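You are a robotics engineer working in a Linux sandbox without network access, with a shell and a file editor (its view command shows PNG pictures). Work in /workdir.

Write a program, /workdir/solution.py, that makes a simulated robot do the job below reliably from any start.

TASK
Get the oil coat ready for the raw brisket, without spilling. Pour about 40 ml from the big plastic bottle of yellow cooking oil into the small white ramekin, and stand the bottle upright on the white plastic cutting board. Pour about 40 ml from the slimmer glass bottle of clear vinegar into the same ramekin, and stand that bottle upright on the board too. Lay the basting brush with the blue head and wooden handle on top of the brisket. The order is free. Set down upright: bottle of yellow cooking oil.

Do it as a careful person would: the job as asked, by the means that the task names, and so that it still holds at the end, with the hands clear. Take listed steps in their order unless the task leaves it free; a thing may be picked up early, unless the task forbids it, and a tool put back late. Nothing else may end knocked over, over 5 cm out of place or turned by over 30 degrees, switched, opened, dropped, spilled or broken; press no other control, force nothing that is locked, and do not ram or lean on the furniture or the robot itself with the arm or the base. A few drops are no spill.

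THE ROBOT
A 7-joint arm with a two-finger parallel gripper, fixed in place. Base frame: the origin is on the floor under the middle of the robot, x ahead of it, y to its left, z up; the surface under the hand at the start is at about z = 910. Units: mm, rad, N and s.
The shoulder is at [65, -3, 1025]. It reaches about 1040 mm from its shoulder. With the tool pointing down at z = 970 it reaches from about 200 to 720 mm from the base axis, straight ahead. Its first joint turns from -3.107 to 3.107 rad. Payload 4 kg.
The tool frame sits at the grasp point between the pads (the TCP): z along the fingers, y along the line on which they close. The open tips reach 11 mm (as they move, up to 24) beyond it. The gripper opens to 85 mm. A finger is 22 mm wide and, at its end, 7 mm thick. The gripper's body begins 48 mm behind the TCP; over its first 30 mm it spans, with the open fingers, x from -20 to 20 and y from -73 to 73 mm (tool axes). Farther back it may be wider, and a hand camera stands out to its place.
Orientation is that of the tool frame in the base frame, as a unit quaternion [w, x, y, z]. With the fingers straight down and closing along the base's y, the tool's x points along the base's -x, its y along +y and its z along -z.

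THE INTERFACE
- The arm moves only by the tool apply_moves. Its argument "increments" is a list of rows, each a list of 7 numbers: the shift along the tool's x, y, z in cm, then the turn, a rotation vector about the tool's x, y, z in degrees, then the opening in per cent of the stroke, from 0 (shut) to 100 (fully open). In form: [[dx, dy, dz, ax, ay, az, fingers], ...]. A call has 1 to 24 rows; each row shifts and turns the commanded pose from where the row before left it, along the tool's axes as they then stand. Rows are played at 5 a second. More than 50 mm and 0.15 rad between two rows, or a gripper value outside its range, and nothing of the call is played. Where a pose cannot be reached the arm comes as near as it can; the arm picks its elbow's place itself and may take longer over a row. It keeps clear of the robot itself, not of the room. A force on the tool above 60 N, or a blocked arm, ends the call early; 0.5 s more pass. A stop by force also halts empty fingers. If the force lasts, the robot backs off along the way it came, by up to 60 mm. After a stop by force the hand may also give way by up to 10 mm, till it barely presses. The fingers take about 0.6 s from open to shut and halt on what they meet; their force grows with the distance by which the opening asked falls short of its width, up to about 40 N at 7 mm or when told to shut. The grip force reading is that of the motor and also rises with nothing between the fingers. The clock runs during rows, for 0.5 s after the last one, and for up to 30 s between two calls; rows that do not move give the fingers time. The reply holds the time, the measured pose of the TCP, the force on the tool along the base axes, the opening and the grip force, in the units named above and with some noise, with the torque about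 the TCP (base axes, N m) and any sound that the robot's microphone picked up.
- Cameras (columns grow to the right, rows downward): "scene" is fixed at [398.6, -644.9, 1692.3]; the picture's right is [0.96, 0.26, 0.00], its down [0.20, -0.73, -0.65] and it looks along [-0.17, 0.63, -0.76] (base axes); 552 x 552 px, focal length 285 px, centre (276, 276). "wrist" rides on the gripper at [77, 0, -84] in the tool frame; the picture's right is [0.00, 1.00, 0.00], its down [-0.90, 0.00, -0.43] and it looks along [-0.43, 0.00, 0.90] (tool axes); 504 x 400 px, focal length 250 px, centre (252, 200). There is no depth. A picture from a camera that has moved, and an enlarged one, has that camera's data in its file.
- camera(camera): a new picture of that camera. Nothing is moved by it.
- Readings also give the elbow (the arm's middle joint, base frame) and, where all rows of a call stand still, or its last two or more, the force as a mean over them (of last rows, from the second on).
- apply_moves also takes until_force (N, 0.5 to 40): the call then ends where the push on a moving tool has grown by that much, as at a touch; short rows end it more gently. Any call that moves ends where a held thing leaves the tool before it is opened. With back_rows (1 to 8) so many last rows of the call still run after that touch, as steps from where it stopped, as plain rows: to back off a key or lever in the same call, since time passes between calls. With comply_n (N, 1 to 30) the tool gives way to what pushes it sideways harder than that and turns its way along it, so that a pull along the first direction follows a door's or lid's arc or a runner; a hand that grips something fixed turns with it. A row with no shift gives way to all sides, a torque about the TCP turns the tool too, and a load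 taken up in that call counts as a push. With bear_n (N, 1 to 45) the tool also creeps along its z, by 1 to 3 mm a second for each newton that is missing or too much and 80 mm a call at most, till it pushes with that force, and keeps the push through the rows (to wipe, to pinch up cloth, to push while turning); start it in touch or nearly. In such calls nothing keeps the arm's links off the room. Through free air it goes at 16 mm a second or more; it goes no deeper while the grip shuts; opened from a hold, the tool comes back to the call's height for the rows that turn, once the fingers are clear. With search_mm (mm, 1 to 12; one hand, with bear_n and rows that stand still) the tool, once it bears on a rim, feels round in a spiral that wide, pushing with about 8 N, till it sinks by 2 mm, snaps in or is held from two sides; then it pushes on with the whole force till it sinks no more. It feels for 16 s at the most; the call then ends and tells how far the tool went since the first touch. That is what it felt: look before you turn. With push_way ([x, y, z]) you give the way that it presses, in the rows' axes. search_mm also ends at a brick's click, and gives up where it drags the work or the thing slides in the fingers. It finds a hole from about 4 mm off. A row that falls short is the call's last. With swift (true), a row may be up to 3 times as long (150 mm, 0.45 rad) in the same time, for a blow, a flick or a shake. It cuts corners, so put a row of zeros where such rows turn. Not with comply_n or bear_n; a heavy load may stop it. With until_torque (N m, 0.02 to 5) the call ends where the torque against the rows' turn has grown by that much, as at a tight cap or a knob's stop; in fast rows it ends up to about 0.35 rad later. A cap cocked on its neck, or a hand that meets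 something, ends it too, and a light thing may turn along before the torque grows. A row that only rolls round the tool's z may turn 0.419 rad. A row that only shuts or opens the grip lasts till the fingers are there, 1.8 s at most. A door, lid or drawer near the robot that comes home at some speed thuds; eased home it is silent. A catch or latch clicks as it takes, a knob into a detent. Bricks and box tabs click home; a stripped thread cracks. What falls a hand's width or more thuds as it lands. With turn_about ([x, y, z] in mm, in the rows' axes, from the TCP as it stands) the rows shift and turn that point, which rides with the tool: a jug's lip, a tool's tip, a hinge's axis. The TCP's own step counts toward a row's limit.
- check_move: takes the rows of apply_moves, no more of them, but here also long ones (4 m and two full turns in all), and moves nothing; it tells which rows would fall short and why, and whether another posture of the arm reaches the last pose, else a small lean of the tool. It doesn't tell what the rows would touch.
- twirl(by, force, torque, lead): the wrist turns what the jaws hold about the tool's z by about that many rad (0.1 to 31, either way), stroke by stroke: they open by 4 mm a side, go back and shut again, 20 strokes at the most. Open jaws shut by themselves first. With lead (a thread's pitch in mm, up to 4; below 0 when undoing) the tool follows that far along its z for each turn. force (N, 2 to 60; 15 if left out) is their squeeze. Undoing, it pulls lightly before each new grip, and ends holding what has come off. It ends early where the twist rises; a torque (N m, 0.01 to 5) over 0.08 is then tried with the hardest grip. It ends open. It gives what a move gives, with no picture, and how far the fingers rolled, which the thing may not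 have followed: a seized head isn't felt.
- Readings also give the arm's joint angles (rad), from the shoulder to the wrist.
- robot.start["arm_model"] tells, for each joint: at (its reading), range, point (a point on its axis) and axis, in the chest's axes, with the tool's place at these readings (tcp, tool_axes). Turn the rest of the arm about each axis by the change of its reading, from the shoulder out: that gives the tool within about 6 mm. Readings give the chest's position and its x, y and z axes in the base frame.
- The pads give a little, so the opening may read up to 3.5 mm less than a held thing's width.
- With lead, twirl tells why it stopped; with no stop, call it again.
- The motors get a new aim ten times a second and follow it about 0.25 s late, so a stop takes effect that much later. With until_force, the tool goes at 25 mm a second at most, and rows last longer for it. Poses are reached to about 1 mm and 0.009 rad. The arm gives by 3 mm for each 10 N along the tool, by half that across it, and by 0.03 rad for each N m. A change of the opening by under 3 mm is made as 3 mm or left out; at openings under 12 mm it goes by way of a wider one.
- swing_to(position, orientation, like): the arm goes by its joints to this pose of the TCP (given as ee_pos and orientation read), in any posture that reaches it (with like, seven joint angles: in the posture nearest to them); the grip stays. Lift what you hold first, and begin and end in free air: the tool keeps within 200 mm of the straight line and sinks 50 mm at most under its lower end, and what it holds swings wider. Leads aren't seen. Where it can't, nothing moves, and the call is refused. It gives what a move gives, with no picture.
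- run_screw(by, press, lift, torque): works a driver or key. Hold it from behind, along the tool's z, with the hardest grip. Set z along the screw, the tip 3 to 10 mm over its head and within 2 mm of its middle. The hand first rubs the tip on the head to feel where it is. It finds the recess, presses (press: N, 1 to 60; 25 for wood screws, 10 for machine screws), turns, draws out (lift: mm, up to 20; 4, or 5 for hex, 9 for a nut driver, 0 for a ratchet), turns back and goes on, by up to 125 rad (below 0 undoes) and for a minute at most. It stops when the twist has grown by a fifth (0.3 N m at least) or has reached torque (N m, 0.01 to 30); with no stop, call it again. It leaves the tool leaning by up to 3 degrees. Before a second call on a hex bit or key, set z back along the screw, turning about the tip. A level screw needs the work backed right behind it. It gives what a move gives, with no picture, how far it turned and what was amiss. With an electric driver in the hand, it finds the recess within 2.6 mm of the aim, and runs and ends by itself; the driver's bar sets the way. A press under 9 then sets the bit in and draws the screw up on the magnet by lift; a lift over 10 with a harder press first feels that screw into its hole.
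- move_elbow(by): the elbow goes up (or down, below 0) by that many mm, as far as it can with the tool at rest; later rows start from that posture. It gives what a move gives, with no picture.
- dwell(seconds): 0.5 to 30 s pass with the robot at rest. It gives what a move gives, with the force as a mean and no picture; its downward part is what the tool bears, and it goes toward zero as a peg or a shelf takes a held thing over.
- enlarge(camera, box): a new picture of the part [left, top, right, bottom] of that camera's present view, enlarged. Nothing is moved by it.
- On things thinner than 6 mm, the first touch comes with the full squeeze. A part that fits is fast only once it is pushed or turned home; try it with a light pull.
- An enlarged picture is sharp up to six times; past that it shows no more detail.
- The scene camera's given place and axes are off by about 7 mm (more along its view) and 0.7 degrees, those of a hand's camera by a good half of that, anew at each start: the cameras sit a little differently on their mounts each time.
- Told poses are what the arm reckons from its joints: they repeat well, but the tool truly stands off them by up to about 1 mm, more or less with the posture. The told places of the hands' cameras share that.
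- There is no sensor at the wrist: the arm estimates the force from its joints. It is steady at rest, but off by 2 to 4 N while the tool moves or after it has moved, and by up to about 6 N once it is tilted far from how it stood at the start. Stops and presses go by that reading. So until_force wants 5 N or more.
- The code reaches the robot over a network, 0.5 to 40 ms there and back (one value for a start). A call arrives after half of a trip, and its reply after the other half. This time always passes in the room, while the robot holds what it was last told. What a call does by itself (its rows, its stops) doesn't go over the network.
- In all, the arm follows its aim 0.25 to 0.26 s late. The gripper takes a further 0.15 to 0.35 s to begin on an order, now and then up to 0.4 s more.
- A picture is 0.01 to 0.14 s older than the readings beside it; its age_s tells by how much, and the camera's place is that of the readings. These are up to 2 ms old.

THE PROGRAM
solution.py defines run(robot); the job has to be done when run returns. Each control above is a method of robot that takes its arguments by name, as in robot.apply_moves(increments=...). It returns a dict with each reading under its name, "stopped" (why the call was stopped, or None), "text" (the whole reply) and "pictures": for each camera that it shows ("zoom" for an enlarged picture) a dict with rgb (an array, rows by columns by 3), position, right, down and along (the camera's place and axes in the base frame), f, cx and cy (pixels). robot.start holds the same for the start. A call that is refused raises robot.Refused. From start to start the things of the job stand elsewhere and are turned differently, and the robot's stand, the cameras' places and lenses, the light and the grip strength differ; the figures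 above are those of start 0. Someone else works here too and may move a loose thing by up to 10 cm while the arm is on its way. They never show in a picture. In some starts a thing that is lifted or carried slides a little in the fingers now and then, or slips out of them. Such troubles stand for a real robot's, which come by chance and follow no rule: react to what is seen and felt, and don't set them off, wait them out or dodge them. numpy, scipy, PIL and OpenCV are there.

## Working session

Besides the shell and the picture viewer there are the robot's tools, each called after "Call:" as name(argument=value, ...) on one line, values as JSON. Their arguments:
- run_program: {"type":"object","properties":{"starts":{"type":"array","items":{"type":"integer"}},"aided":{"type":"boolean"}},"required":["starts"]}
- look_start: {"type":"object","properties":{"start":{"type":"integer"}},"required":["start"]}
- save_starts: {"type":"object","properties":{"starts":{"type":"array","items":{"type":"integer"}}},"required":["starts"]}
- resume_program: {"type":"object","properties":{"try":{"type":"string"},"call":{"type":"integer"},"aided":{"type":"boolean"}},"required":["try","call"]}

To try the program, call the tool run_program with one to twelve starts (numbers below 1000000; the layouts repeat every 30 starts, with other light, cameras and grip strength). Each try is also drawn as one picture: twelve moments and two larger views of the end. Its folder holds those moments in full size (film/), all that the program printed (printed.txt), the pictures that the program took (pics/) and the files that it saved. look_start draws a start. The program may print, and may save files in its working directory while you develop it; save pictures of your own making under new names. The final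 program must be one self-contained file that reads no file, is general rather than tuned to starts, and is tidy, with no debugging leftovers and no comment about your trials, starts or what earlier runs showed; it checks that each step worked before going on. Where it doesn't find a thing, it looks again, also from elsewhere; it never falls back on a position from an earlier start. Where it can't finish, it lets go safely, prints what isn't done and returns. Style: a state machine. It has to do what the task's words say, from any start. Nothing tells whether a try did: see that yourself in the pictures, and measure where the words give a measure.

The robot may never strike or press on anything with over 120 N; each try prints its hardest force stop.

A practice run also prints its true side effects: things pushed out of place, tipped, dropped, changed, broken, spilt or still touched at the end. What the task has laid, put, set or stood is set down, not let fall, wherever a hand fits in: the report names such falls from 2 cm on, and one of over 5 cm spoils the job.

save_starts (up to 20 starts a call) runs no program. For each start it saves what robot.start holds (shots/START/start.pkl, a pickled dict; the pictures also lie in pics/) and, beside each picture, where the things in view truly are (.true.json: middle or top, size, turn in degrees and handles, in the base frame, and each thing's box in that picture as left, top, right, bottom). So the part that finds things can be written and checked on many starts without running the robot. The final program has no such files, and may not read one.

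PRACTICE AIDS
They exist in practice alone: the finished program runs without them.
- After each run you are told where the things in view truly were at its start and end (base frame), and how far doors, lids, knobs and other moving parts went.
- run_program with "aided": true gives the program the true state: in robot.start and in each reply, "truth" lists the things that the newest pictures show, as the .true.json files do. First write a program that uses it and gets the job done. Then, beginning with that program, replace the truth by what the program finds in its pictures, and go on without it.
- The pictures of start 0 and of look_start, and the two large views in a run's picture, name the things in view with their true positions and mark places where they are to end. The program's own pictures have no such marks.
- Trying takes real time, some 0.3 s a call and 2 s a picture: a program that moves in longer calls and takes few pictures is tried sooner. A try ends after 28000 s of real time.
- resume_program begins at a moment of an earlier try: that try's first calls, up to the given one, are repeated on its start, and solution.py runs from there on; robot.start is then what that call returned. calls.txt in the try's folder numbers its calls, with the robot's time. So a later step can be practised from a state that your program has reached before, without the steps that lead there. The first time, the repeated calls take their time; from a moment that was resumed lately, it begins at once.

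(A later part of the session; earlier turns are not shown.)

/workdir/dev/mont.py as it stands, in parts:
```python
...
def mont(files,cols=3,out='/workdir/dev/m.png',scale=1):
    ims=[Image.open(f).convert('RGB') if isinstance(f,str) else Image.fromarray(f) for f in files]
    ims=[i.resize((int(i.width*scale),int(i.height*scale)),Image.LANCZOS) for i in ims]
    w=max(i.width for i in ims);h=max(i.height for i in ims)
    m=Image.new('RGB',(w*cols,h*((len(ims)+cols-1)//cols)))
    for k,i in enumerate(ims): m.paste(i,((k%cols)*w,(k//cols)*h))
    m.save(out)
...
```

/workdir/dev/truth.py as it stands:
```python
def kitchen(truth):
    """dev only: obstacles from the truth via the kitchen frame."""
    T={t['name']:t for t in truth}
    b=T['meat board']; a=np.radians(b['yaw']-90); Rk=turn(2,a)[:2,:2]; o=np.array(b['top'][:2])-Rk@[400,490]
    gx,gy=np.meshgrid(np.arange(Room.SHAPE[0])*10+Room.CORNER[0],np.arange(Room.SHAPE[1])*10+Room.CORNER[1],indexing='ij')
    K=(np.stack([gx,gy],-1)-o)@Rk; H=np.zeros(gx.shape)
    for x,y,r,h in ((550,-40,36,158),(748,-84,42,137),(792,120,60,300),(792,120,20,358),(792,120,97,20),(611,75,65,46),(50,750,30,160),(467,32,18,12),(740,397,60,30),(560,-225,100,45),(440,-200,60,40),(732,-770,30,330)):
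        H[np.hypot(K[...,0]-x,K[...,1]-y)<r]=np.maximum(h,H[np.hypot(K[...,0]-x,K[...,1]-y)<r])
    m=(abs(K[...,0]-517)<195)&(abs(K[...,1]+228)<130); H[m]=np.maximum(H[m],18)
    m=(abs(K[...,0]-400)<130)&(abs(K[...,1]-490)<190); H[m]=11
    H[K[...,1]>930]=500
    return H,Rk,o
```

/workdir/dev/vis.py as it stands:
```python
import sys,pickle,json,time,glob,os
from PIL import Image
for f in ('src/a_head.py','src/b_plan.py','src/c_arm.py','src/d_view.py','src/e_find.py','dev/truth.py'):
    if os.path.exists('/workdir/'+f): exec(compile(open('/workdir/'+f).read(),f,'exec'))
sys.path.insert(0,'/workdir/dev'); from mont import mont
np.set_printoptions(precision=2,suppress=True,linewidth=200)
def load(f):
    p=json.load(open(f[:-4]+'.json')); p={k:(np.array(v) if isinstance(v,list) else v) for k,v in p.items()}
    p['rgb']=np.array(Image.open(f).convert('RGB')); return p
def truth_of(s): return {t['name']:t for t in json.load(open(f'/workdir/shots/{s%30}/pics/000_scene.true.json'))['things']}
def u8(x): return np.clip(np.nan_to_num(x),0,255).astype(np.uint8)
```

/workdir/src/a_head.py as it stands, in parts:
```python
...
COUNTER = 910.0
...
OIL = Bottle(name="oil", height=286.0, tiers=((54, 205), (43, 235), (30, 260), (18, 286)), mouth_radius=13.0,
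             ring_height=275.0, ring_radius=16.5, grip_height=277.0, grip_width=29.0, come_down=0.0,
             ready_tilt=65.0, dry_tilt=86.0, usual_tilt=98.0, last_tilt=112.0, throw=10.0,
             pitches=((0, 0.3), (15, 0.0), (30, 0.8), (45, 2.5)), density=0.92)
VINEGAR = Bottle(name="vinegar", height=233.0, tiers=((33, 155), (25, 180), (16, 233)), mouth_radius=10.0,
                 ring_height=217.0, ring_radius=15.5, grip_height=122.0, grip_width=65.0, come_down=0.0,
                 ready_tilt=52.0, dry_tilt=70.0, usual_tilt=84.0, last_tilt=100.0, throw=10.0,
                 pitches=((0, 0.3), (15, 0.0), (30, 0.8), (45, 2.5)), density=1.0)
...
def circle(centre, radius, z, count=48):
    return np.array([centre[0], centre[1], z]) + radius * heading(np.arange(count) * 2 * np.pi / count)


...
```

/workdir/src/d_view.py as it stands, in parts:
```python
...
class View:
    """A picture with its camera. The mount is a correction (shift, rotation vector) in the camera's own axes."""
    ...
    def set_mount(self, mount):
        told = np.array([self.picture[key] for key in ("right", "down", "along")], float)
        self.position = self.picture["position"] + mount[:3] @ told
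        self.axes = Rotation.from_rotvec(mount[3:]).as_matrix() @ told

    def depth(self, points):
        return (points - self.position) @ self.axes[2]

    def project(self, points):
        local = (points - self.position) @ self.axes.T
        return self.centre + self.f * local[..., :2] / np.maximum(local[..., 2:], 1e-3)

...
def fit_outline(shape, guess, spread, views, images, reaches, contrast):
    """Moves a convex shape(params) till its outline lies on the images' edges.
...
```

Call:
run_program(starts=[2,4,7,10,15,16,20,21,23,28], aided=true)

```text
start 2: the program ran to its end; ended at 42 s after 35 calls; force stops 0; side effects: none; picture: runs/017_start2/film.png
truly, at the start (base frame, mm): bottle of cooking oil middle [542.0, -86.0, 1053.0], turned 53.0 degrees; rub bowl middle [249.0, -130.0, 933.0], turned -74.0 degrees; meat board top [629.0, 205.0, 921.0], turned 45.0 degrees; bottle of vinegar middle [364.0, 12.0, 1026.0], turned -60.0 degrees; basting brush middle [739.0, -165.0, 916.0], turned 131.0 degrees; raw beef brisket middle [222.0, -393.0, 932.0]; salt dial middle [359.0, -276.0, 1066.0], turned to 0.0 degrees (shut -90.0, open 120.0); green oil cap middle [353.0, -166.0, 916.0], turned 45.0 degrees; salt canister middle [361.0, -276.0, 989.0], turned 45.0 degrees; used paper towel middle [476.0, -246.0, 923.0], its own corners [[506.0, -153.0, 911.0], [442.0, -200.0, 938.0], [513.0, -285.0, 936.0], [553.0, -268.0, 910.0]], 61% lying open; roll of paper towels middle [645.0, -334.0, 1069.0], turned 45.0 degrees; paper towel on the roll middle [625.0, -353.0, 1066.0], its own corners [[704.0, -380.0, 930.0], [704.0, -409.0, 1200.0], [630.0, -279.0, 1201.0], [630.0, -279.0, 930.0]], 5% lying open; plastic board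 middle [629.0, 205.0, 915.0], turned 45.0 degrees; paper towel on the roll middle [668.0, -338.0, 1067.0], its own corners [[631.0, -279.0, 930.0], [630.0, -279.0, 1201.0], [613.0, -379.0, 1204.0], [609.0, -377.0, 933.0]], 3% lying open
truly, at the end (base frame, mm): bottle of cooking oil middle [542.0, -86.0, 1053.0], turned 53.0 degrees; rub bowl middle [249.0, -130.0, 933.0], turned -74.0 degrees; meat board top [629.0, 205.0, 921.0], turned 45.0 degrees; bottle of vinegar middle [364.0, 12.0, 1026.0], turned -60.0 degrees; basting brush middle [739.0, -165.0, 916.0], turned 131.0 degrees; raw beef brisket middle [222.0, -393.0, 932.0]; head of the pepper mill middle [566.0, 636.0, 1053.0], turned to -0.0 degrees (shut 0.0, open 3600.0)
truly, parts that move: salt dial turns from -90 (shut) to 120 (open) degrees: 0 at the start, 0 to 0 on the way, 0 at the end; head of the pepper mill turns from 0 (shut) to 3600 (open) degrees: -0 at the start, -0 to -0 on the way, -0 at the end
41.9 [ 1.15  0.27  0.34  0.71 -0.14  1.75  0.07]

start 4: the program ran to its end; ended at 34 s after 34 calls; force stops 0; side effects: none; picture: runs/017_start4/film.png
truly, at the start (base frame, mm): bottle of cooking oil middle [293.0, 450.0, 1053.0], turned 105.0 degrees; rub bowl middle [317.0, 259.0, 933.0], turned 149.0 degrees; meat board top [7.0, 629.0, 921.0], turned 135.0 degrees; bottle of vinegar middle [209.0, 359.0, 1026.0], turned -137.0 degrees; basting brush middle [247.0, 601.0, 916.0], turned 135.0 degrees; raw beef brisket middle [605.0, 222.0, 932.0]; salt dial middle [488.0, 359.0, 1066.0], turned to 0.0 degrees (shut -90.0, open 120.0); green oil cap middle [378.0, 353.0, 916.0], turned 135.0 degrees; salt canister middle [488.0, 361.0, 989.0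], turned 135.0 degrees; used paper towel middle [458.0, 476.0, 923.0], its own corners [[365.0, 506.0, 911.0], [412.0, 442.0, 938.0], [497.0, 513.0, 936.0], [480.0, 553.0, 910.0]], 61% lying open
truly, at the end (base frame, mm): bottle of cooking oil middle [293.0, 450.0, 1053.0], turned 105.0 degrees; rub bowl middle [317.0, 259.0, 933.0], turned 149.0 degrees; meat board top [7.0, 629.0, 921.0], turned 135.0 degrees; bottle of vinegar middle [209.0, 359.0, 1026.0], turned -137.0 degrees; basting brush middle [247.0, 601.0, 916.0], turned 135.0 degrees; raw beef brisket middle [605.0, 222.0, 932.0]; salt dial middle [488.0, 359.0, 1066.0], turned to 0.0 degrees (shut -90.0, open 120.0); salt canister middle [488.0, 361.0, 989.0], turned 135.0 degrees; roll of paper towels middle [546.0, 645.0, 1069.0], turned 135.0 degrees; paper towel on the roll middle [565.0, 625.0, 1066.0], its own corners [[592.0, 704.0, 930.0], [621.0, 704.0, 1200.0], [492.0, 630.0, 1201.0], [491.0, 630.0, 930.0]], 5% lying open; green oil cap middle [378.0, 353.0, 916.0], turned 135.0 degrees; paper towel on the roll middle [550.0, 668.0, 1067.0], its own corners [[491.0, 631.0, 930.0], [491.0, 630.0, 1201.0], [592.0, 613.0, 1204.0], [589.0, 609.0, 933.0]], 3% lying open; used paper towel middle [458.0, 476.0, 923.0], its own corners [[365.0, 506.0, 911.0], [412.0, 442.0, 938.0], [497.0, 513.0, 936.0], [480.0, 553.0, 910.0]], 61% lying open; pepper lid middle [659.0, 469.0, 1039.0], turned 100.0 degrees
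truly, parts that move: salt dial turns from -90 (shut) to 120 (open) degrees: 0 at the start, 0 to 0 on the way, 0 at the end
33.7 [ 1.12  0.27  0.3   0.7  -0.13  1.75  0.06]

start 7: the program ran to its end; ended at 39 s after 35 calls; force stops 0; side effects: none; picture: runs/017_start7/film.png
truly, at the start (base frame, mm): bottle of cooking oil middle [476.0, 161.0, 1053.0], turned 60.0 degrees; rub bowl middle [373.0, 24.0, 933.0], turned -20.0 degrees; meat board top [400.0, 490.0, 921.0], turned 90.0 degrees; bottle of vinegar middle [352.0, 202.0, 1026.0], turned 124.0 degrees; basting brush middle [550.0, 300.0, 916.0], turned 90.0 degrees; raw beef brisket middle [535.0, -221.0, 932.0]; salt dial middle [549.0, -41.0, 1066.0], turned to 0.0 degrees (shut -90.0, open 120.0); salt canister middle [550.0, -40.0, 989.0], turned 90.0 degrees; green oil cap middle [467.0, 32.0, 916.0], turned 90.0 degrees; used paper towel middle [611.0, 64.0, 923.0], its own corners [[566.0, 150.0, 911.0], [554.0, 71.0, 938.0], [664.0, 62.0, 936.0], [681.0, 102.0, 910.0]], 61% lying open
truly, at the end (base frame, mm): bottle of cooking oil middle [476.0, 161.0, 1053.0], turned 60.0 degrees; rub bowl middle [373.0, 24.0, 933.0], turned -20.0 degrees; meat board top [400.0, 490.0, 921.0], turned 90.0 degrees; bottle of vinegar middle [352.0, 202.0, 1026.0], turned 124.0 degrees; basting brush middle [550.0, 300.0, 916.0], turned 90.0 degrees; raw beef brisket middle [535.0, -221.0, 932.0]; plastic board middle [400.0, 490.0, 915.0], turned 90.0 degrees
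truly, parts that move: salt dial turns from -90 (shut) to 120 (open) degrees: 0 at the start, 0 to 0 on the way, 0 at the end
38.5 [ 1.26  0.27  0.55  0.72 -0.22  1.75  0.11]

start 10: the program ran to its end; ended at 42 s after 35 calls; force stops 0; side effects: none; picture: runs/017_start10/film.png
truly, at the start (base frame, mm): bottle of cooking oil middle [521.0, -152.0, 1053.0], turned 15.0 degrees; rub bowl middle [304.0, -219.0, 933.0], turned 43.0 degrees; meat board top [700.0, 134.0, 921.0], turned 45.0 degrees; bottle of vinegar middle [532.0, -19.0, 1026.0], turned 45.0 degrees; basting brush middle [672.0, -106.0, 916.0], turned 45.0 degrees; raw beef brisket middle [293.0, -464.0, 932.0]; green oil cap middle [424.0, -237.0, 916.0], turned 45.0 degrees; salt dial middle [429.0, -347.0, 1066.0], turned to 0.0 degrees (shut -90.0, open 120.0); salt canister middle [431.0, -346.0, 989.0], turned 45.0 degrees; used paper towel middle [547.0, -316.0, 923.0], its own corners [[577.0, -224.0, 911.0], [513.0, -271.0, 938.0], [584.0, -356.0, 936.0], [624.0, -339.0, 910.0]], 61% lying open; plastic board middle [700.0, 134.0, 915.0], turned 45.0 degrees
truly, at the end (base frame, mm): bottle of cooking oil middle [521.0, -152.0, 1053.0], turned 15.0 degrees; rub bowl middle [304.0, -219.0, 933.0], turned 43.0 degrees; meat board top [700.0, 134.0, 921.0], turned 45.0 degrees; bottle of vinegar middle [532.0, -19.0, 1026.0], turned 45.0 degrees; basting brush middle [672.0, -106.0, 916.0], turned 45.0 degrees; raw beef brisket middle [293.0, -464.0, 932.0]; head of the pepper mill middle [636.0, 566.0, 1053.0], turned to -0.0 degrees (shut 0.0, open 3600.0)
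truly, parts that move: salt dial turns from -90 (shut) to 120 (open) degrees: 0 at the start, 0 to 0 on the way, 0 at the end; head of the pepper mill turns from 0 (shut) to 3600 (open) degrees: -0 at the start, -0 to -0 on the way, -0 at the end
42.2 [ 1.16  0.26  0.35  0.71 -0.14  1.74  0.07]

start 15: the program ran to its end; ended at 35 s after 34 calls; force stops 0; side effects: none; picture: runs/017_start15/film.png
truly, at the start (base frame, mm): bottle of cooking oil middle [426.0, 161.0, 1053.0], turned 60.0 degrees; rub bowl middle [321.0, 9.0, 933.0], turned 157.0 degrees; meat board top [350.0, 490.0, 921.0], turned 90.0 degrees; bottle of vinegar middle [306.0, 176.0, 1026.0], turned -157.0 degrees; basting brush middle [500.0, 300.0, 916.0], turned 90.0 degrees; raw beef brisket middle [485.0, -221.0, 932.0]; salt dial middle [499.0, -41.0, 1066.0], turned to 0.0 degrees (shut -90.0, open 120.0); plastic board middle [350.0, 490.0, 915.0], turned 90.0 degrees; green oil cap middle [417.0, 32.0, 916.0], turned 90.0 degrees; used paper towel middle [561.0, 64.0, 923.0], its own corners [[516.0, 150.0, 911.0], [504.0, 71.0, 938.0], [614.0, 62.0, 936.0], [631.0, 102.0, 910.0]], 61% lying open; salt canister middle [500.0, -40.0, 989.0], turned 90.0 degrees; roll of paper towels middle [742.0, 120.0, 1069.0], turned 90.0 degrees; paper towel on the roll middle [741.0, 93.0, 1066.0], its own corners [[817.0, 130.0, 930.0], [837.0, 109.0, 1200.0], [693.0, 148.0, 1201.0], [693.0, 149.0, 930.0]], 5% lying open; paper towel on the roll middle [761.0, 134.0, 1067.0], its own corners [[694.0, 149.0, 930.0], [693.0, 148.0, 1201.0], [752.0, 65.0, 1204.0], [747.0, 64.0, 933.0]], 3% lying open; tongs middle [692.0, 397.0, 925.0], turned 172.0 degrees; wooden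 towel holder middle [742.0, 120.0, 1089.0], turned 115.0 degrees
truly, at the end (base frame, mm): bottle of cooking oil middle [426.0, 161.0, 1053.0], turned 60.0 degrees; rub bowl middle [321.0, 9.0, 933.0], turned 157.0 degrees; meat board top [350.0, 490.0, 921.0], turned 90.0 degrees; bottle of vinegar middle [306.0, 176.0, 1026.0], turned -157.0 degrees; basting brush middle [500.0, 300.0, 916.0], turned 90.0 degrees; raw beef brisket middle [485.0, -221.0, 932.0]; plastic board middle [350.0, 490.0, 915.0], turned 90.0 degrees
truly, parts that move: salt dial turns from -90 (shut) to 120 (open) degrees: 0 at the start, 0 to 0 on the way, 0 at the end
34.8 [ 1.14  0.26  0.33  0.71 -0.13  1.74  0.07]

start 16: the program ran to its end; ended at 36 s after 34 calls; force stops 0; side effects: none; picture: runs/017_start16/film.png
truly, at the start (base frame, mm): bottle of cooking oil middle [426.0, 211.0, 1053.0], turned 60.0 degrees; rub bowl middle [304.0, 69.0, 933.0], turned -75.0 degrees; meat board top [350.0, 540.0, 921.0], turned 90.0 degrees; bottle of vinegar middle [340.0, 313.0, 1026.0], turned 90.0 degrees; basting brush middle [521.0, 454.0, 916.0], turned -90.0 degrees; raw beef brisket middle [485.0, -171.0, 932.0]; plastic board middle [350.0, 540.0, 915.0], turned 90.0 degrees
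truly, at the end (base frame, mm): bottle of cooking oil middle [426.0, 211.0, 1053.0], turned 60.0 degrees; rub bowl middle [304.0, 69.0, 933.0], turned -75.0 degrees; meat board top [350.0, 540.0, 921.0], turned 90.0 degrees; bottle of vinegar middle [340.0, 313.0, 1026.0], turned 90.0 degrees; basting brush middle [521.0, 454.0, 916.0], turned -90.0 degrees; raw beef brisket middle [485.0, -171.0, 932.0]; plastic board middle [350.0, 540.0, 915.0], turned 90.0 degrees
truly, parts that move: salt dial turns from -90 (shut) to 120 (open) degrees: 0 at the start, 0 to 0 on the way, 0 at the end
35.6 [ 1.12  0.26  0.28  0.72 -0.12  1.74  0.06]

start 20: the program ran to its end; ended at 33 s after 34 calls; force stops 0; side effects: none; picture: runs/017_start20/film.png
truly, at the start (base frame, mm): bottle of cooking oil middle [532.0, 255.0, 1053.0], turned 9.0 degrees; rub bowl middle [418.0, 64.0, 933.0], turned -94.0 degrees; meat board top [450.0, 540.0, 921.0], turned 90.0 degrees; bottle of vinegar middle [393.0, 254.0, 1026.0], turned -140.0 degrees; basting brush middle [744.0, 350.0, 916.0], turned 10.0 degrees; raw beef brisket middle [585.0, -171.0, 932.0]; plastic board middle [450.0, 540.0, 915.0], turned 90.0 degrees
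truly, at the end (base frame, mm): bottle of cooking oil middle [532.0, 255.0, 1053.0], turned 9.0 degrees; rub bowl middle [418.0, 64.0, 933.0], turned -94.0 degrees; meat board top [450.0, 540.0, 921.0], turned 90.0 degrees; bottle of vinegar middle [393.0, 254.0, 1026.0], turned -140.0 degrees; basting brush middle [744.0, 350.0, 916.0], turned 10.0 degrees; raw beef brisket middle [585.0, -171.0, 932.0]; plastic board middle [450.0, 540.0, 915.0], turned 90.0 degrees
truly, parts that move: salt dial turns from -90 (shut) to 120 (open) degrees: 0 at the start, 0 to 0 on the way, 0 at the end
33.3 [ 1.14  0.26  0.33  0.71 -0.13  1.75  0.07]

start 21: the program ran to its end; ended at 35 s after 34 calls; force stops 0; side effects: none; picture: runs/017_start21/film.png
truly, at the start (base frame, mm): bottle of cooking oil middle [309.0, 392.0, 1053.0], turned 92.0 degrees; rub bowl middle [313.0, 229.0, 933.0], turned 116.0 degrees; meat board top [350.0, 740.0, 921.0], turned 90.0 degrees; bottle of vinegar middle [568.0, 494.0, 1026.0], turned 1.0 degrees; basting brush middle [500.0, 550.0, 916.0], turned 90.0 degrees; raw beef brisket middle [485.0, 29.0, 932.0]; salt dial middle [499.0, 209.0, 1066.0], turned to 0.0 degrees (shut -90.0, open 120.0); salt canister middle [500.0, 210.0, 989.0], turned 90.0 degrees; green oil cap middle [417.0, 282.0, 916.0], turned 90.0 degrees; grey baking sheet middle [467.0, 22.0, 919.0], turned 89.0 degrees; used paper towel middle [560.0, 314.0, 923.0], its own corners [[516.0, 400.0, 911.0], [504.0, 321.0, 938.0], [614.0, 312.0, 936.0], [631.0, 352.0, 910.0]], 61% lying open; pepper lid middle [697.0, 166.0, 1039.0], turned 55.0 degrees; jar of black pepper middle [697.0, 166.0, 977.0], turned 55.0 degrees; utensil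 drawer middle [492.0, 190.0, 758.0], slid to 0.0 (shut 0.0, open 385.0)
truly, at the end (base frame, mm): bottle of cooking oil middle [309.0, 392.0, 1053.0], turned 92.0 degrees; rub bowl middle [313.0, 229.0, 933.0], turned 116.0 degrees; meat board top [350.0, 740.0, 921.0], turned 90.0 degrees; bottle of vinegar middle [568.0, 494.0, 1026.0], turned 1.0 degrees; basting brush middle [500.0, 550.0, 916.0], turned 90.0 degrees; raw beef brisket middle [485.0, 29.0, 932.0]; salt dial middle [499.0, 209.0, 1066.0], turned to 0.0 degrees (shut -90.0, open 120.0); salt canister middle [500.0, 210.0, 989.0], turned 90.0 degrees; green oil cap middle [417.0, 282.0, 916.0], turned 90.0 degrees
truly, parts that move: salt dial turns from -90 (shut) to 120 (open) degrees: 0 at the start, 0 to 0 on the way, 0 at the end; utensil drawer slides from 0 (shut) to 385 (open) mm: 0 at the start, 0 to 0 on the way, 0 at the end; mixer tap spout turns from 0 (shut) to 60 (open) degrees: 0 at the start, 0 to 0 on the way, 0 at the end
34.6 [ 1.13  0.26  0.31  0.71 -0.13  1.74  0.07]

start 23: the program ran to its end; ended at 33 s after 34 calls; force stops 0; side effects: none; picture: runs/017_start23/film.png
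truly, at the start (base frame, mm): bottle of cooking oil middle [526.0, 211.0, 1053.0], turned 60.0 degrees; rub bowl middle [409.0, 46.0, 933.0], turned 129.0 degrees; meat board top [450.0, 540.0, 921.0], turned 90.0 degrees; bottle of vinegar middle [390.0, 278.0, 1026.0], turned 82.0 degrees; basting brush middle [600.0, 350.0, 916.0], turned 90.0 degrees; raw beef brisket middle [585.0, -171.0, 932.0]; plastic board middle [450.0, 540.0, 915.0], turned 90.0 degrees
truly, at the end (base frame, mm): bottle of cooking oil middle [526.0, 211.0, 1053.0], turned 60.0 degrees; rub bowl middle [409.0, 46.0, 933.0], turned 129.0 degrees; meat board top [450.0, 540.0, 921.0], turned 90.0 degrees; bottle of vinegar middle [390.0, 278.0, 1026.0], turned 82.0 degrees; basting brush middle [600.0, 350.0, 916.0], turned 90.0 degrees; raw beef brisket middle [585.0, -171.0, 932.0]; plastic board middle [450.0, 540.0, 915.0], turned 90.0 degrees
truly, parts that move: salt dial turns from -90 (shut) to 120 (open) degrees: 0 at the start, 0 to 0 on the way, 0 at the end
33.2 [ 1.15  0.26  0.34  0.72 -0.14  1.73  0.07]

start 28: the program ran to its end; ended at 45 s after 35 calls; force stops 0; side effects: none; picture: runs/017_start28/film.png
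truly, at the start (base frame, mm): bottle of cooking oil middle [518.0, 55.0, 1053.0], turned -158.0 degrees; rub bowl middle [399.0, -54.0, 933.0], turned 81.0 degrees; meat board top [771.0, 276.0, 921.0], turned 45.0 degrees; bottle of vinegar middle [603.0, 122.0, 1026.0], turned 45.0 degrees; basting brush middle [742.0, 35.0, 916.0], turned 45.0 degrees; raw beef brisket middle [363.0, -322.0, 932.0]; salt dial middle [500.0, -206.0, 1066.0], turned to 0.0 degrees (shut -90.0, open 120.0); salt canister middle [502.0, -205.0, 989.0], turned 45.0 degrees; grey baking sheet middle [345.0, -315.0, 919.0], turned 44.0 degrees; pepper lid middle [611.0, -376.0, 1039.0], turned 10.0 degrees; green oil cap middle [494.0, -96.0, 916.0], turned 45.0 degrees; jar of black pepper middle [611.0, -376.0, 977.0], turned 10.0 degrees; used paper towel middle [618.0, -175.0, 923.0], its own corners [[647.0, -83.0, 911.0], [583.0, -130.0, 938.0], [654.0, -214.0, 936.0], [695.0, -197.0, 910.0]], 61% lying open; paper towel on the roll middle [766.0, -282.0, 1066.0], its own corners [[846.0, -309.0, 930.0], [845.0, -339.0, 1200.0], [771.0, -209.0, 1201.0], [772.0, -209.0, 930.0]], 5% lying open; roll of paper towels middle [786.0, -263.0, 1069.0], turned 45.0 degrees; utensil drawer middle [482.0, -214.0, 758.0], slid to 0.0 (shut 0.0, open 385.0)
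truly, at the end (base frame, mm): bottle of cooking oil middle [518.0, 55.0, 1053.0], turned -158.0 degrees; rub bowl middle [399.0, -54.0, 933.0], turned 81.0 degrees; meat board top [771.0, 276.0, 921.0], turned 45.0 degrees; bottle of vinegar middle [603.0, 122.0, 1026.0], turned 45.0 degrees; basting brush middle [742.0, 35.0, 916.0], turned 45.0 degrees; raw beef brisket middle [363.0, -322.0, 932.0]
truly, parts that move: salt dial turns from -90 (shut) to 120 (open) degrees: 0 at the start, 0 to 0 on the way, 0 at the end; utensil drawer slides from 0 (shut) to 385 (open) mm: 0 at the start, 0 to 0 on the way, 0 at the end
45.4 [ 1.15  0.26  0.35  0.71 -0.14  1.74  0.07]
```

```bash
cd /workdir; cat > src/e_find.py <<'E'
def finger_mask(view):
    """Zero where the open gripper may stand in a wrist picture."""
    outline = np.array([(78, 232), (125, 232), (190, 300), (300, 350), (300, 500), (0, 500), (0, 375), (108, 375),
                        (105, 320), (78, 280)]) - [0, 200]
    mask = np.ones(view.rgb.shape[:2], np.float32)
    for side in (-1, 1):
        cv2.fillPoly(mask, [(view.centre + outline * [side, 1] * view.f / 250).astype(np.int32)], 0)
    return mask
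E
cat > dev/t2.py <<'E'
exec(open('dev/vis.py').read())
import re
runs=sorted(glob.glob('runs/017_start*'),key=lambda r:int(r.split('start')[1]))
ims=[]
for r in runs:
    fs=sorted(glob.glob(r+'/pics/*wrist.png'))
    v=View(load(fs[8])); print(r,v.f,v.centre,v.size,np.percentile(v.rgb.reshape(-1,3),[10,50,99],axis=0).ravel())
    m=finger_mask(v); im=u8(v.rgb); im[(cv2.erode(m,None)!=m)]=[0,255,0]; ims.append(im)
mont(ims,4)
E
python3 dev/t2.py; cat dev/cover.py | head -20
```

```text
runs/017_start2 249.5 [252. 200.] [504 400] [ 40.  37.  31.  83.  67.  62. 255. 255. 252.]
runs/017_start4 249.5 [252. 200.] [504 400] [ 47.  35.  13.  87.  55.  31. 178. 175. 167.]
runs/017_start7 249.5 [252. 200.] [504 400] [ 44.  41.  33. 108.  81.  68. 233. 228. 221.]
runs/017_start10 249.5 [252. 200.] [504 400] [ 34.  32.  24.  74.  66.  55. 212. 207. 194.]
runs/017_start15 249.5 [252. 200.] [504 400] [ 49.  47.  38. 110.  87.  76. 240. 243. 235.]
runs/017_start16 249.5 [252. 200.] [504 400] [ 41.  39.  29.  94.  74.  62. 215. 217. 206.]
runs/017_start20 249.5 [252. 200.] [504 400] [ 39.  34.  21.  87.  64.  50. 201. 199. 189.]
runs/017_start21 249.5 [252. 200.] [504 400] [ 37.  34.  25.  86.  62.  52. 204. 204. 194.]
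runs/017_start23 249.5 [252. 200.] [504 400] [ 48.  41.  30. 105.  75.  62. 219. 214. 211.]
runs/017_start28 249.5 [252. 200.] [504 400] [ 37.  33.  24.  78.  65.  59. 246. 241. 237.]
import sys,pickle,json,time
for f in ('src/a_head.py','src/b_plan.py','dev/truth.py'): exec(open('/workdir/'+f).read())
np.set_printoptions(precision=2,suppress=True,linewidth=250)
st=pickle.load(open('shots/0/start.pkl','rb')); kin=Kinematics(st); room=Room(kin)
CA=np.array([[0,1,0],[-0.9,0,-0.43],[-0.43,0,0.9]]); CA=CA/np.linalg.norm(CA,axis=1)[:,None]
mask=np.ones((400,504),np.uint8)
for sg in (-1,1): cv2.fillPoly(mask,[np.array([(252+sg*x,y) for x,y in ((78,232),(125,232),(190,300),(252,330),(252,400),(110,400),(105,320),(78,280))],np.int32)],0)
mask[380:]=0
def seen(tcp,R,P):
    c=tcp+R@HAND_CAMERA; d=(P-c)@(R@CA.T); uv=d[:,:2]/d[:,2:]*250+[252,200]
    ok=(d[:,2]>0)&(uv>8).all(1)&(uv<[496,392]).all(1); ij=np.clip(uv,0,[503,399]).astype(int)
    return ok&(mask[ij[:,1],ij[:,0]]>0)
names=['ram','oilbase','oilring','vinbase','vinring','brush','board','meat','salt','towel']
PT=[]
for s in range(30):
    truth=json.load(open(f'shots/{s}/pics/000_scene.true.json'))['things']; T={t['name']:t for t in truth}; H,Rk,o=kitchen(truth)
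    f=lambda n,h:np.r_[T[n]['centre'][:2],910+h]; k=lambda x,y,h:np.r_[Rk@[x,y]+o,910+h]
    PT.append([f('rub bowl',46),f('bottle of cooking oil',30),f('bottle of cooking oil',275),f('bottle of vinegar',80),f('bottle of vinegar',217),f('basting brush',8) if 'basting brush' in T else k(550,300,8),k(400,490,11),k(535,-221,45),k(550,-40,158),k(792,120,150)])
PT=np.array(PT)
def arc(r,z,pitch,roll,azs):
```

View /workdir/dev/m.png

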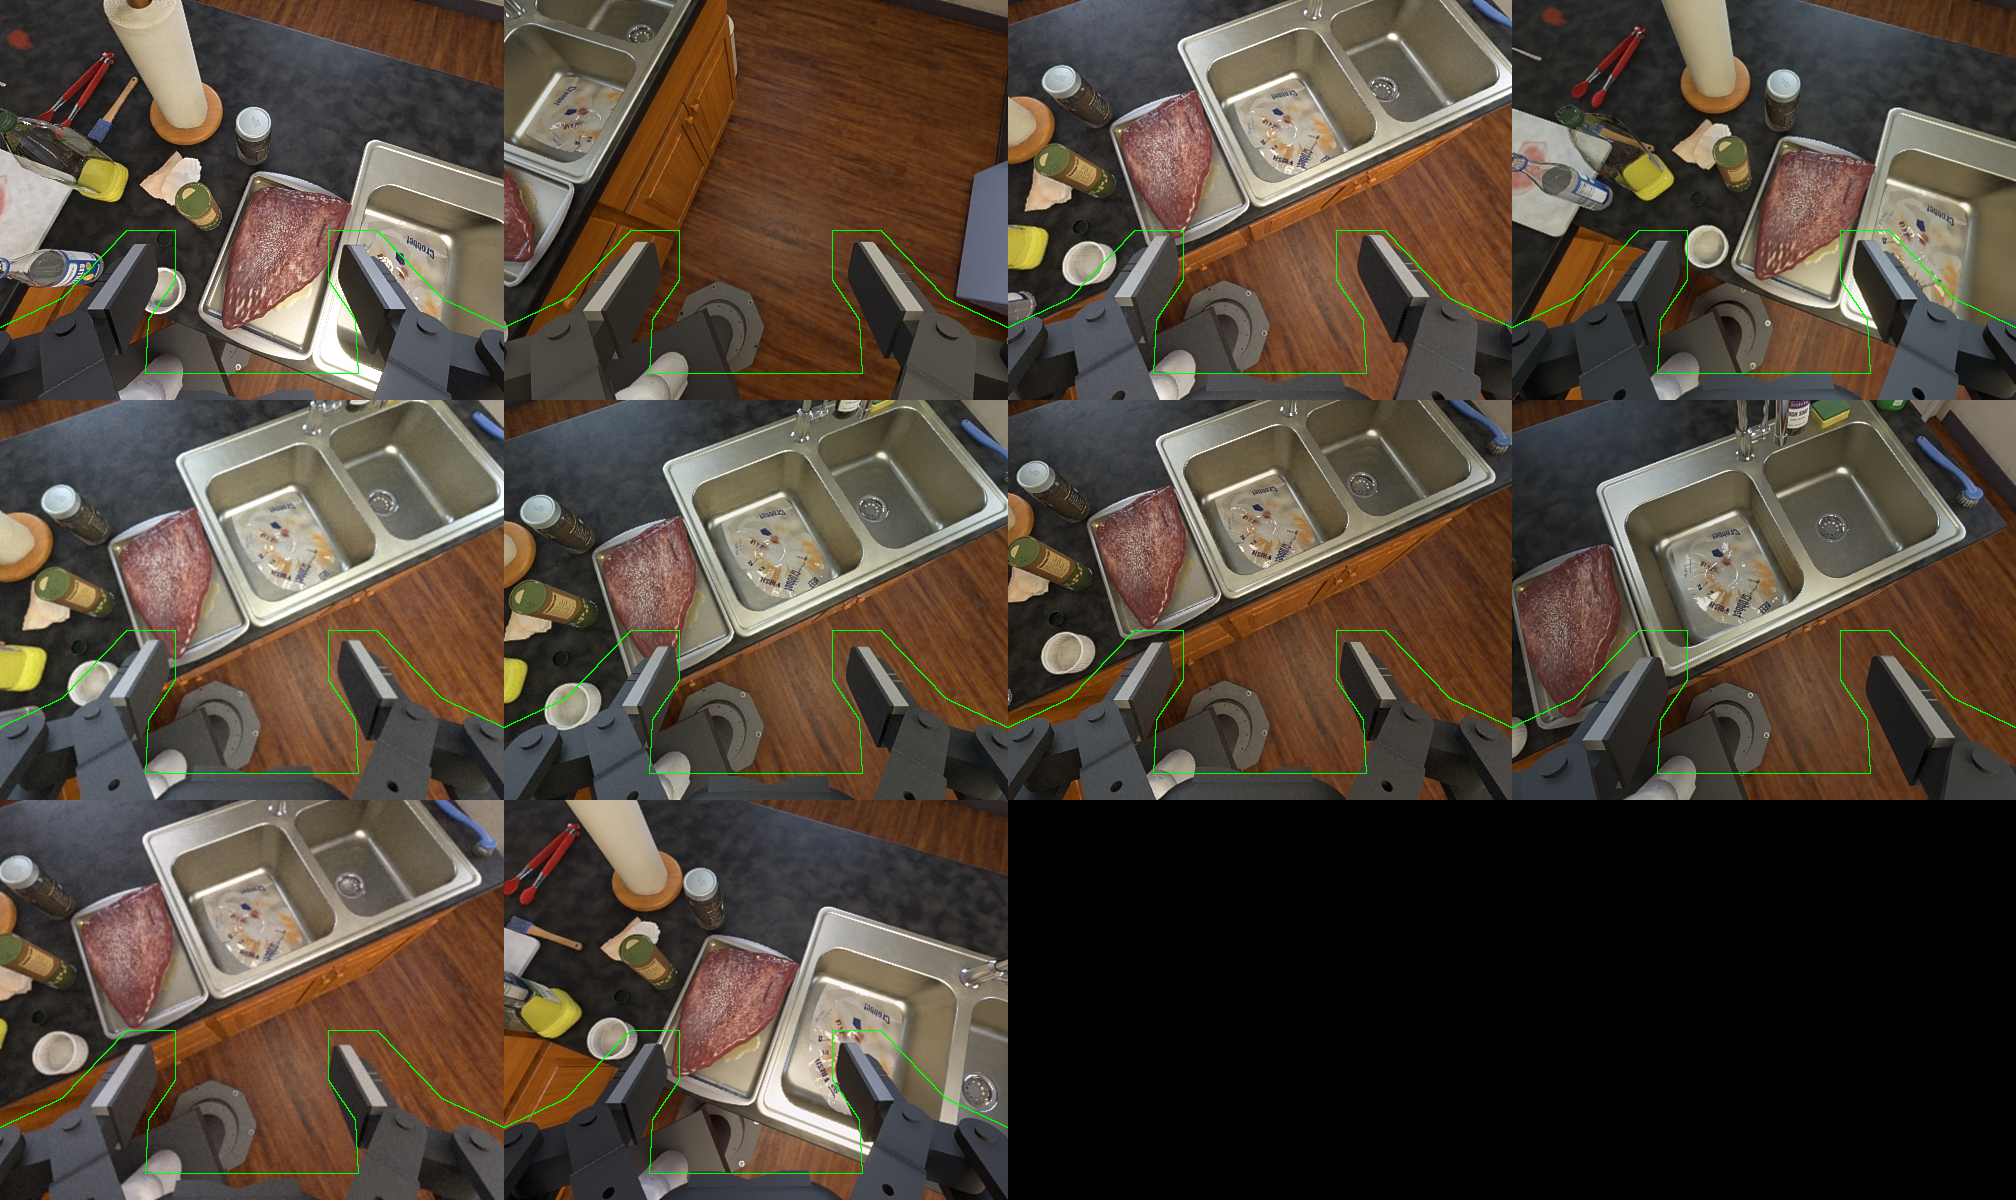

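```bash
cd /workdir; cat > src/e_find.py <<'E'
def hide_fingers(view):
    """Marks where the open gripper may stand in a wrist picture as not valid."""
    outline = np.array([(74, 20), (125, 20), (190, 90), (300, 140), (300, 300), (0, 300), (0, 135), (102, 135),
                        (100, 115), (74, 80)])
    for side in (-1, 1):
        cv2.fillPoly(view.valid, [(view.centre + outline * [side, 1] * view.f / 250).astype(np.int32)], 0)
    return view


def white_balance(views):
    """Channel gains that make the bright, colourless things (board, ramekin, paper) a light grey."""
    pixels = np.concatenate([view.rgb[::3, ::3][view.valid[::3, ::3] > 0] for view in views])
    low = pixels.min(1)
    bright = pixels[(low > np.percentile(low, 96)) & (low > 0.75 * pixels.max(1))]
    return 200 / np.median(bright, axis=0)


def closest_approach(origin_a, ray_a, origin_b, ray_b):
    """For pairs of rays, the point where they pass each other and the signed distance by which they miss."""
    normal = np.cross(ray_a, ray_b)
    size = np.linalg.norm(normal, axis=-1)
    apart = origin_b - origin_a
    miss = (apart * normal).sum(-1) / size
    along = (np.cross(apart, ray_b) * normal).sum(-1) / size ** 2
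    return origin_a + along[..., None] * ray_a + (miss / size / 2)[..., None] * normal, miss


def calibrate_mount(views):
    """The correction to the wrist camera's mount with which rays to the same features meet, many on the counter."""
    sift, features = cv2.SIFT_create(contrastThreshold=0.015), []
    for view in views:
        grey = np.clip(16 * np.sqrt(view.rgb.mean(2)), 0, 255).astype(np.uint8)
        keys, descriptors = sift.detectAndCompute(grey, cv2.erode(view.valid.astype(np.uint8), np.ones((9, 9))))
        features.append((np.array([key.pt for key in keys]) + 0.25, descriptors))
    pairs = []
    for a, (pixels_a, descriptors_a) in enumerate(features):
        for b, (pixels_b, descriptors_b) in enumerate(features[:a]):
            if 40 < np.linalg.norm(views[a].position - views[b].position) < 350:
                pairs += [(a, *pixels_a[best.queryIdx], b, *pixels_b[best.trainIdx])
                          for best, second in cv2.BFMatcher().knnMatch(descriptors_a, descriptors_b, 2)
                          if best.distance < 0.75 * second.distance]
    pairs = np.array(pairs)

    def meet(mount):
        for view in views:
            view.set_mount(mount)
        positions, axes = np.array([view.position for view in views]), np.array([view.axes for view in views])
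        rays = []
        for index, pixels in ((pairs[:, 0].astype(int), pairs[:, 1:3]), (pairs[:, 3].astype(int), pairs[:, 4:6])):
            local = np.column_stack([(pixels - views[0].centre) / views[0].f, np.ones(len(pixels))])
            rays += [positions[index], np.einsum("ni,nij->nj", local, axes[index])]
        return closest_approach(*rays)

    mount, spread = np.zeros(6), np.array([4.0, 4.0, 5.0, 0.007, 0.007, 0.007])
    for gate, band in ((12.0, 20.0), (4.0, 10.0), (2.5, 6.0)):
        points, miss = meet(mount)
        sound = (np.abs(miss) < gate) & (np.abs(points[:, 2] - COUNTER - 100) < 250)
        flat = sound & (np.abs(points[:, 2] - COUNTER) < band)

        def cost(trial):
            points, miss = meet(trial)
            return np.r_[miss[sound] / (gate / 5), 0.3 * (points[flat, 2] - COUNTER) / (band / 3), trial / spread]

        mount = optimize.least_squares(cost, mount, x_scale=spread, loss="cauchy", max_nfev=20).x
    points, miss = meet(mount)
    DBG.update(points=points[sound], miss=miss[sound], flat=flat.sum())
    return mount
E
cat >> dev/vis.py <<'E'
DBG={}
RUNS={int(r.split('start')[1]):r for r in sorted(glob.glob('/workdir/runs/01[67]_start*'))}; RUNS=dict(sorted(RUNS.items()))
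def survey_pics(s): return [load(f) for f in sorted(glob.glob(RUNS[s]+'/pics/*wrist.png'))[1:17]]
NM={'oil':'bottle of cooking oil','vinegar':'bottle of vinegar','ramekin':'rub bowl','brush':'basting brush','brisket':'raw beef brisket','board':'meat board'}
E
cat > dev/t2.py <<'E'
exec(open('dev/vis.py').read())
def ramekin_shape(p): return np.vstack([circle(p,r,p[2]+z,72) for r,z in ((44.5,43),(44,45),(42.3,46),(41,1))])
M={}
for s in RUNS:
    t0=time.process_time(); pics=survey_pics(s); V=[hide_fingers(View(p)) for p in pics]
    bal=white_balance(V); V=[hide_fingers(View(p,balance=bal)) for p in pics]
    ram=np.r_[truth_of(s)['rub bowl']['centre'][:2],910]
    I=[np.log(v.rgb.min(2)+10) for v in V]
    p0,a0=fit_outline(ramekin_shape,ram,np.array([10,10,10.]),V,I,(10,5,3,3),0.15)
    m=calibrate_mount(V); M[s]=(m,bal)
    p,a=fit_outline(ramekin_shape,ram,np.array([10,10,10.]),V,I,(10,5,3,3),0.15)
    z=DBG['points'][:,2]-910
    print(s,bal,m[:3],np.degrees(m[3:]),len(z),DBG['flat'],np.median(abs(DBG['miss'])).round(2),p0-ram,round(a0,2),p-ram,round(a,2),round(time.process_time()-t0,1),np.histogram(z,np.arange(-8,17,2))[0])
pickle.dump(M,open('dev/mounts.pkl','wb'))
E
python3 dev/t2.py
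```

```text
1 [0.96 0.97 1.01] [-3.73  3.49 -5.62] [0.11 0.07 0.25] 2576 1278 0.66 [ 2.55 -5.19  3.86] 0.35 [-2.92 -2.66 11.89] 0.38 4.1 [106 173 262 336 263 153 126 102 122 109  72  59]
2 [0.91 0.94 0.97] [0.59 1.69 4.28] [-0.5  -0.38  0.11] 2822 1879 0.57 [-3.1   2.16  4.87] 0.61 [ 1.95 -1.48 -0.98] 0.59 4.1 [ 75 162 297 495 416 308 191 109 100 129  93  57]
4 [1.07 1.08 1.14] [ 1.25  4.31 12.62] [-0.13  0.09 -0.22] 1140 399 0.73 [-1.45  0.12  9.92] 0.48 [-1.17 -2.89  2.05] 0.5 6.2 [44 56 78 75 89 45 48 55 58 47 28 18]
7 [0.9  0.91 0.95] [-3.82  4.57  5.72] [0.15 0.33 0.01] 1839 720 0.71 [ 3.63 -4.28 -4.32] 0.39 [-0.49  1.25 -3.16] 0.53 5.9 [ 77 114 168 156 122  83  80 113 101  65  65  48]
10 [0.95 0.95 1.01] [-1.08  0.32 -2.7 ] [-0.38  0.   -0.06] 3150 1969 0.6 [ 0.43 -3.71  4.28] 0.42 [ 4.41 -1.79 -0.62] 0.47 4.9 [ 64 147 341 526 470 321 160 106 101 135  79  41]
15 [0.91 0.9  0.92] [-1.86  1.98 -0.15] [-0.06  0.31  0.28] 1822 677 0.79 [ 4.77 -1.2  -5.26] 0.4 [ 3.66  3.18 -4.24] 0.54 6.0 [101 112 118 134 113  97  89  99  75  63  69  54]
16 [0.96 0.95 1.  ] [-3.81 -1.7  -3.7 ] [-0.3 -0.1  0.2] 2041 915 0.72 [ 1.32 -1.98 -1.09] 0.52 [ 3.21  1.24 -2.06] 0.58 4.9 [ 91 118 187 208 174 117 114  96 104  96  61  67]
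20 [0.91 0.94 1.02] [ 0.97 -1.18 -1.03] [0.14 0.32 0.03] 1703 636 0.77 [ 2.36 -0.04 -3.37] 0.41 [ 2.21  2.93 -0.12] 0.47 3.9 [103 109 113 108  82 103 115 108  72  56  46  23]
21 [0.99 0.99 1.05] [-1.19 -2.97 14.45] [ 0.01 -0.23 -0.41] 1608 677 0.6 [-1.95 -3.84 16.17] 0.43 [0.87 0.09 3.8 ] 0.49 3.7 [ 46  53 124 146 148 124  81  63  87 107  61  31]
23 [0.87 0.9  0.93] [1.24 0.16 4.98] [ 0.17 -0.61  0.34] 1789 562 0.72 [0.95 8.74 5.11] 0.28 [1.33 1.08 1.38] 0.35 5.7 [ 87 103  96  99  78  88  94 116  76  56  62  62]
28 [0.95 0.99 1.03] [ 0.97  0.05 -3.93] [-0.22 -0.47 -0.29] 3395 2242 0.52 [0.09 4.88 4.26] 0.49 [2.37 0.38 4.45] 0.45 4.5 [ 63 173 382 669 534 333 169 110 132 165 108  54]
```

```bash
cd /workdir; cat > dev/t3.py <<'E'
exec(open('dev/vis.py').read())
M=pickle.load(open('dev/mounts.pkl','rb'))
def ramekin_shape(p): return np.vstack([circle(p,r,p[2]+z,72) for r,z in ((44.5,43),(44,45),(42.3,46),(41,1))])
def crop(v,c,half,pts=None,S=200,col=(0,255,0)):
    uv=v.project(c); h=half*v.f/v.depth(c); g=uv+(np.stack(np.meshgrid(np.arange(S),np.arange(S)),-1)+0.5-S/2)*2*h/S
    im=u8(cv2.remap(v.rgb,(g-0.5).astype(np.float32),None,cv2.INTER_CUBIC))
    if pts is not None:
        for p in (v.project(pts)-uv)*S/2/h+S/2:
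            if 0<=p[0]<S and 0<=p[1]<S: im[int(p[1]),int(p[0])]=col
    return im
def inview(v,c):
    uv=v.project(c); return v.depth(c)>0 and (uv>0).all() and (uv<v.size).all() and v.valid[int(uv[1]),int(uv[0])]>0
if __name__=='__main__':
  ims=[]
  for s in (1,10,23,28):
    V=[hide_fingers(View(p,*M[s])) for p in survey_pics(s)]
    ram=np.r_[truth_of(s)['rub bowl']['centre'][:2],910]
    row=[crop(v,ram+[0,0,25],70,ramekin_shape(ram)[np.r_[0:72,216:288]]) for v in V if inview(v,ram+[0,0,25])][:8]
    ims+=row+[row[0]*0]*(8-len(row))
    print([ (v.picture.get('age_s')) for v in V])
  mont(ims,8)
E
python3 dev/t3.py; cat runs/017_start10/pics/012_wrist.json
```

```text
[0.038, 0.036, 0.033, 0.031, 0.039, 0.053, 0.045, 0.052, 0.044, 0.042, 0.05, 0.025, 0.033, 0.048]
[0.106, 0.107, 0.133, 0.123, 0.133, 0.133, 0.133, 0.133, 0.123, 0.122, 0.122, 0.112, 0.111, 0.135, 0.124, 0.124]
[0.034, 0.042, 0.05, 0.049, 0.034, 0.042, 0.041, 0.049, 0.047, 0.033, 0.042, 0.025, 0.044, 0.043, 0.029, 0.048]
[0.035, 0.045, 0.016, 0.044, 0.039, 0.034, 0.028, 0.023, 0.043, 0.037, 0.031, 0.026, 0.046, 0.017, 0.044, 0.015]
{"position": [400.4, 92.9, 1503.4], "right": [0.8186, -0.5743, 0.0001], "down": [-0.5552, -0.7915, -0.2554], "along": [0.1468, 0.2091, -0.9668], "f": 249.5, "cx": 252.0, "cy": 200.0, "age_s": 0.123}
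```

View /workdir/dev/m.png

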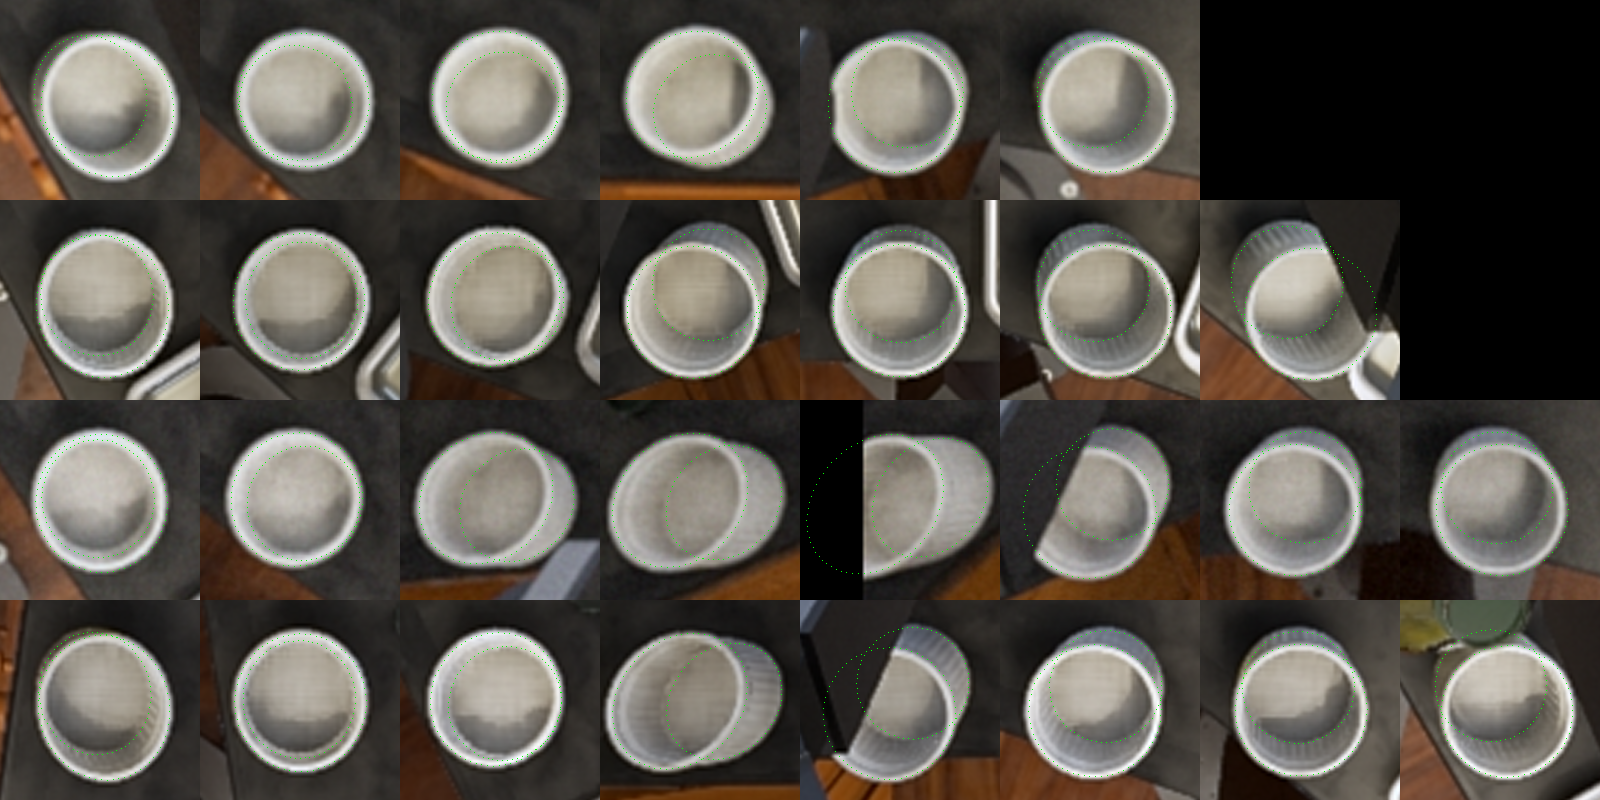

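```bash
cd /workdir; cat > dev/t4.py <<'E'
exec(open('dev/vis.py').read())
M=pickle.load(open('dev/mounts.pkl','rb'))
def ramekin_shape(p): return np.vstack([circle(p,r+p[3],p[2]+z,72) for r,z in ((44.5,43),(44,45),(42.3,46),(41,1))])
for s in RUNS:
    V=[hide_fingers(View(p,*M[s])) for p in survey_pics(s)]
    ram=np.r_[truth_of(s)['rub bowl']['centre'][:2],910,0]
    out=[]
    for pw in (1.0,2.2):
        I=[(v.rgb.min(2)/200)**pw for v in V]
        p,a=fit_outline(ramekin_shape,ram,np.array([10,10,10.,3]),V,I,(10,5,3,3),0.1)
        out+=[p-ram,round(a,2)]
    print(s,*out)
E
python3 dev/t4.py
```

```text
1 [-0.36 -1.08 -1.25  2.16] 0.95 [-0.77 -1.17 -0.32  0.96] 0.88
2 [-0.56 -1.08 -1.89  1.42] 0.92 [-0.83 -0.89 -2.21  0.99] 0.83
4 [-1.43 -2.11 -2.25  1.25] 0.97 [-1.39 -2.26 -2.14  0.85] 0.92
7 [-2.83  0.21 -3.19  1.5 ] 0.97 [-2.9   0.16 -3.2   1.07] 0.95
10 [ 1.08 -1.78 -1.82  1.88] 0.97 [ 0.98 -1.84 -1.62  1.34] 0.91
15 [ 0.44  2.21 -4.16  1.93] 0.95 [ 0.19  2.2  -4.73  1.04] 0.88
16 [ 0.9  -0.41 -1.91  1.63] 0.93 [ 0.85 -0.53 -1.91  1.17] 0.85
20 [ 1.19  2.84 -4.53  1.39] 0.92 [ 1.12  2.7  -4.22  0.91] 0.89
21 [-0.58  0.04 -0.48  1.48] 0.97 [-0.59 -0.2  -0.2   0.98] 0.92
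23 [-0.26  2.36 -4.47  1.87] 0.95 [-0.3   2.07 -3.92  0.84] 0.91
28 [0.9  0.51 0.07 1.47] 0.93 [0.74 0.37 0.3  0.9 ] 0.87
```

```bash
cd /workdir; cat > dev/t5.py <<'E'
exec(open('dev/t3.py').read().split("if __name__")[0])
ims=[]
for s in (15,21,2):
    V=[hide_fingers(View(p,*M[s])) for p in survey_pics(s)]
    T=truth_of(s)
    for n,h,half in (('oil',150,190),('vinegar',120,150)):
        c=np.r_[T[NM[n]]['centre'][:2],910+h]; b=OIL if n=='oil' else VINEGAR
        row=[crop(v,c,half,circle(c,b.ring_radius+4,910+b.ring_height,16),S=240) for v in V if inview(v,c)][:8]
        ims+=row+[row[0]*0]*(8-len(row))
mont(ims,8)
E
python3 dev/t5.py
```

```text
(no output)
```

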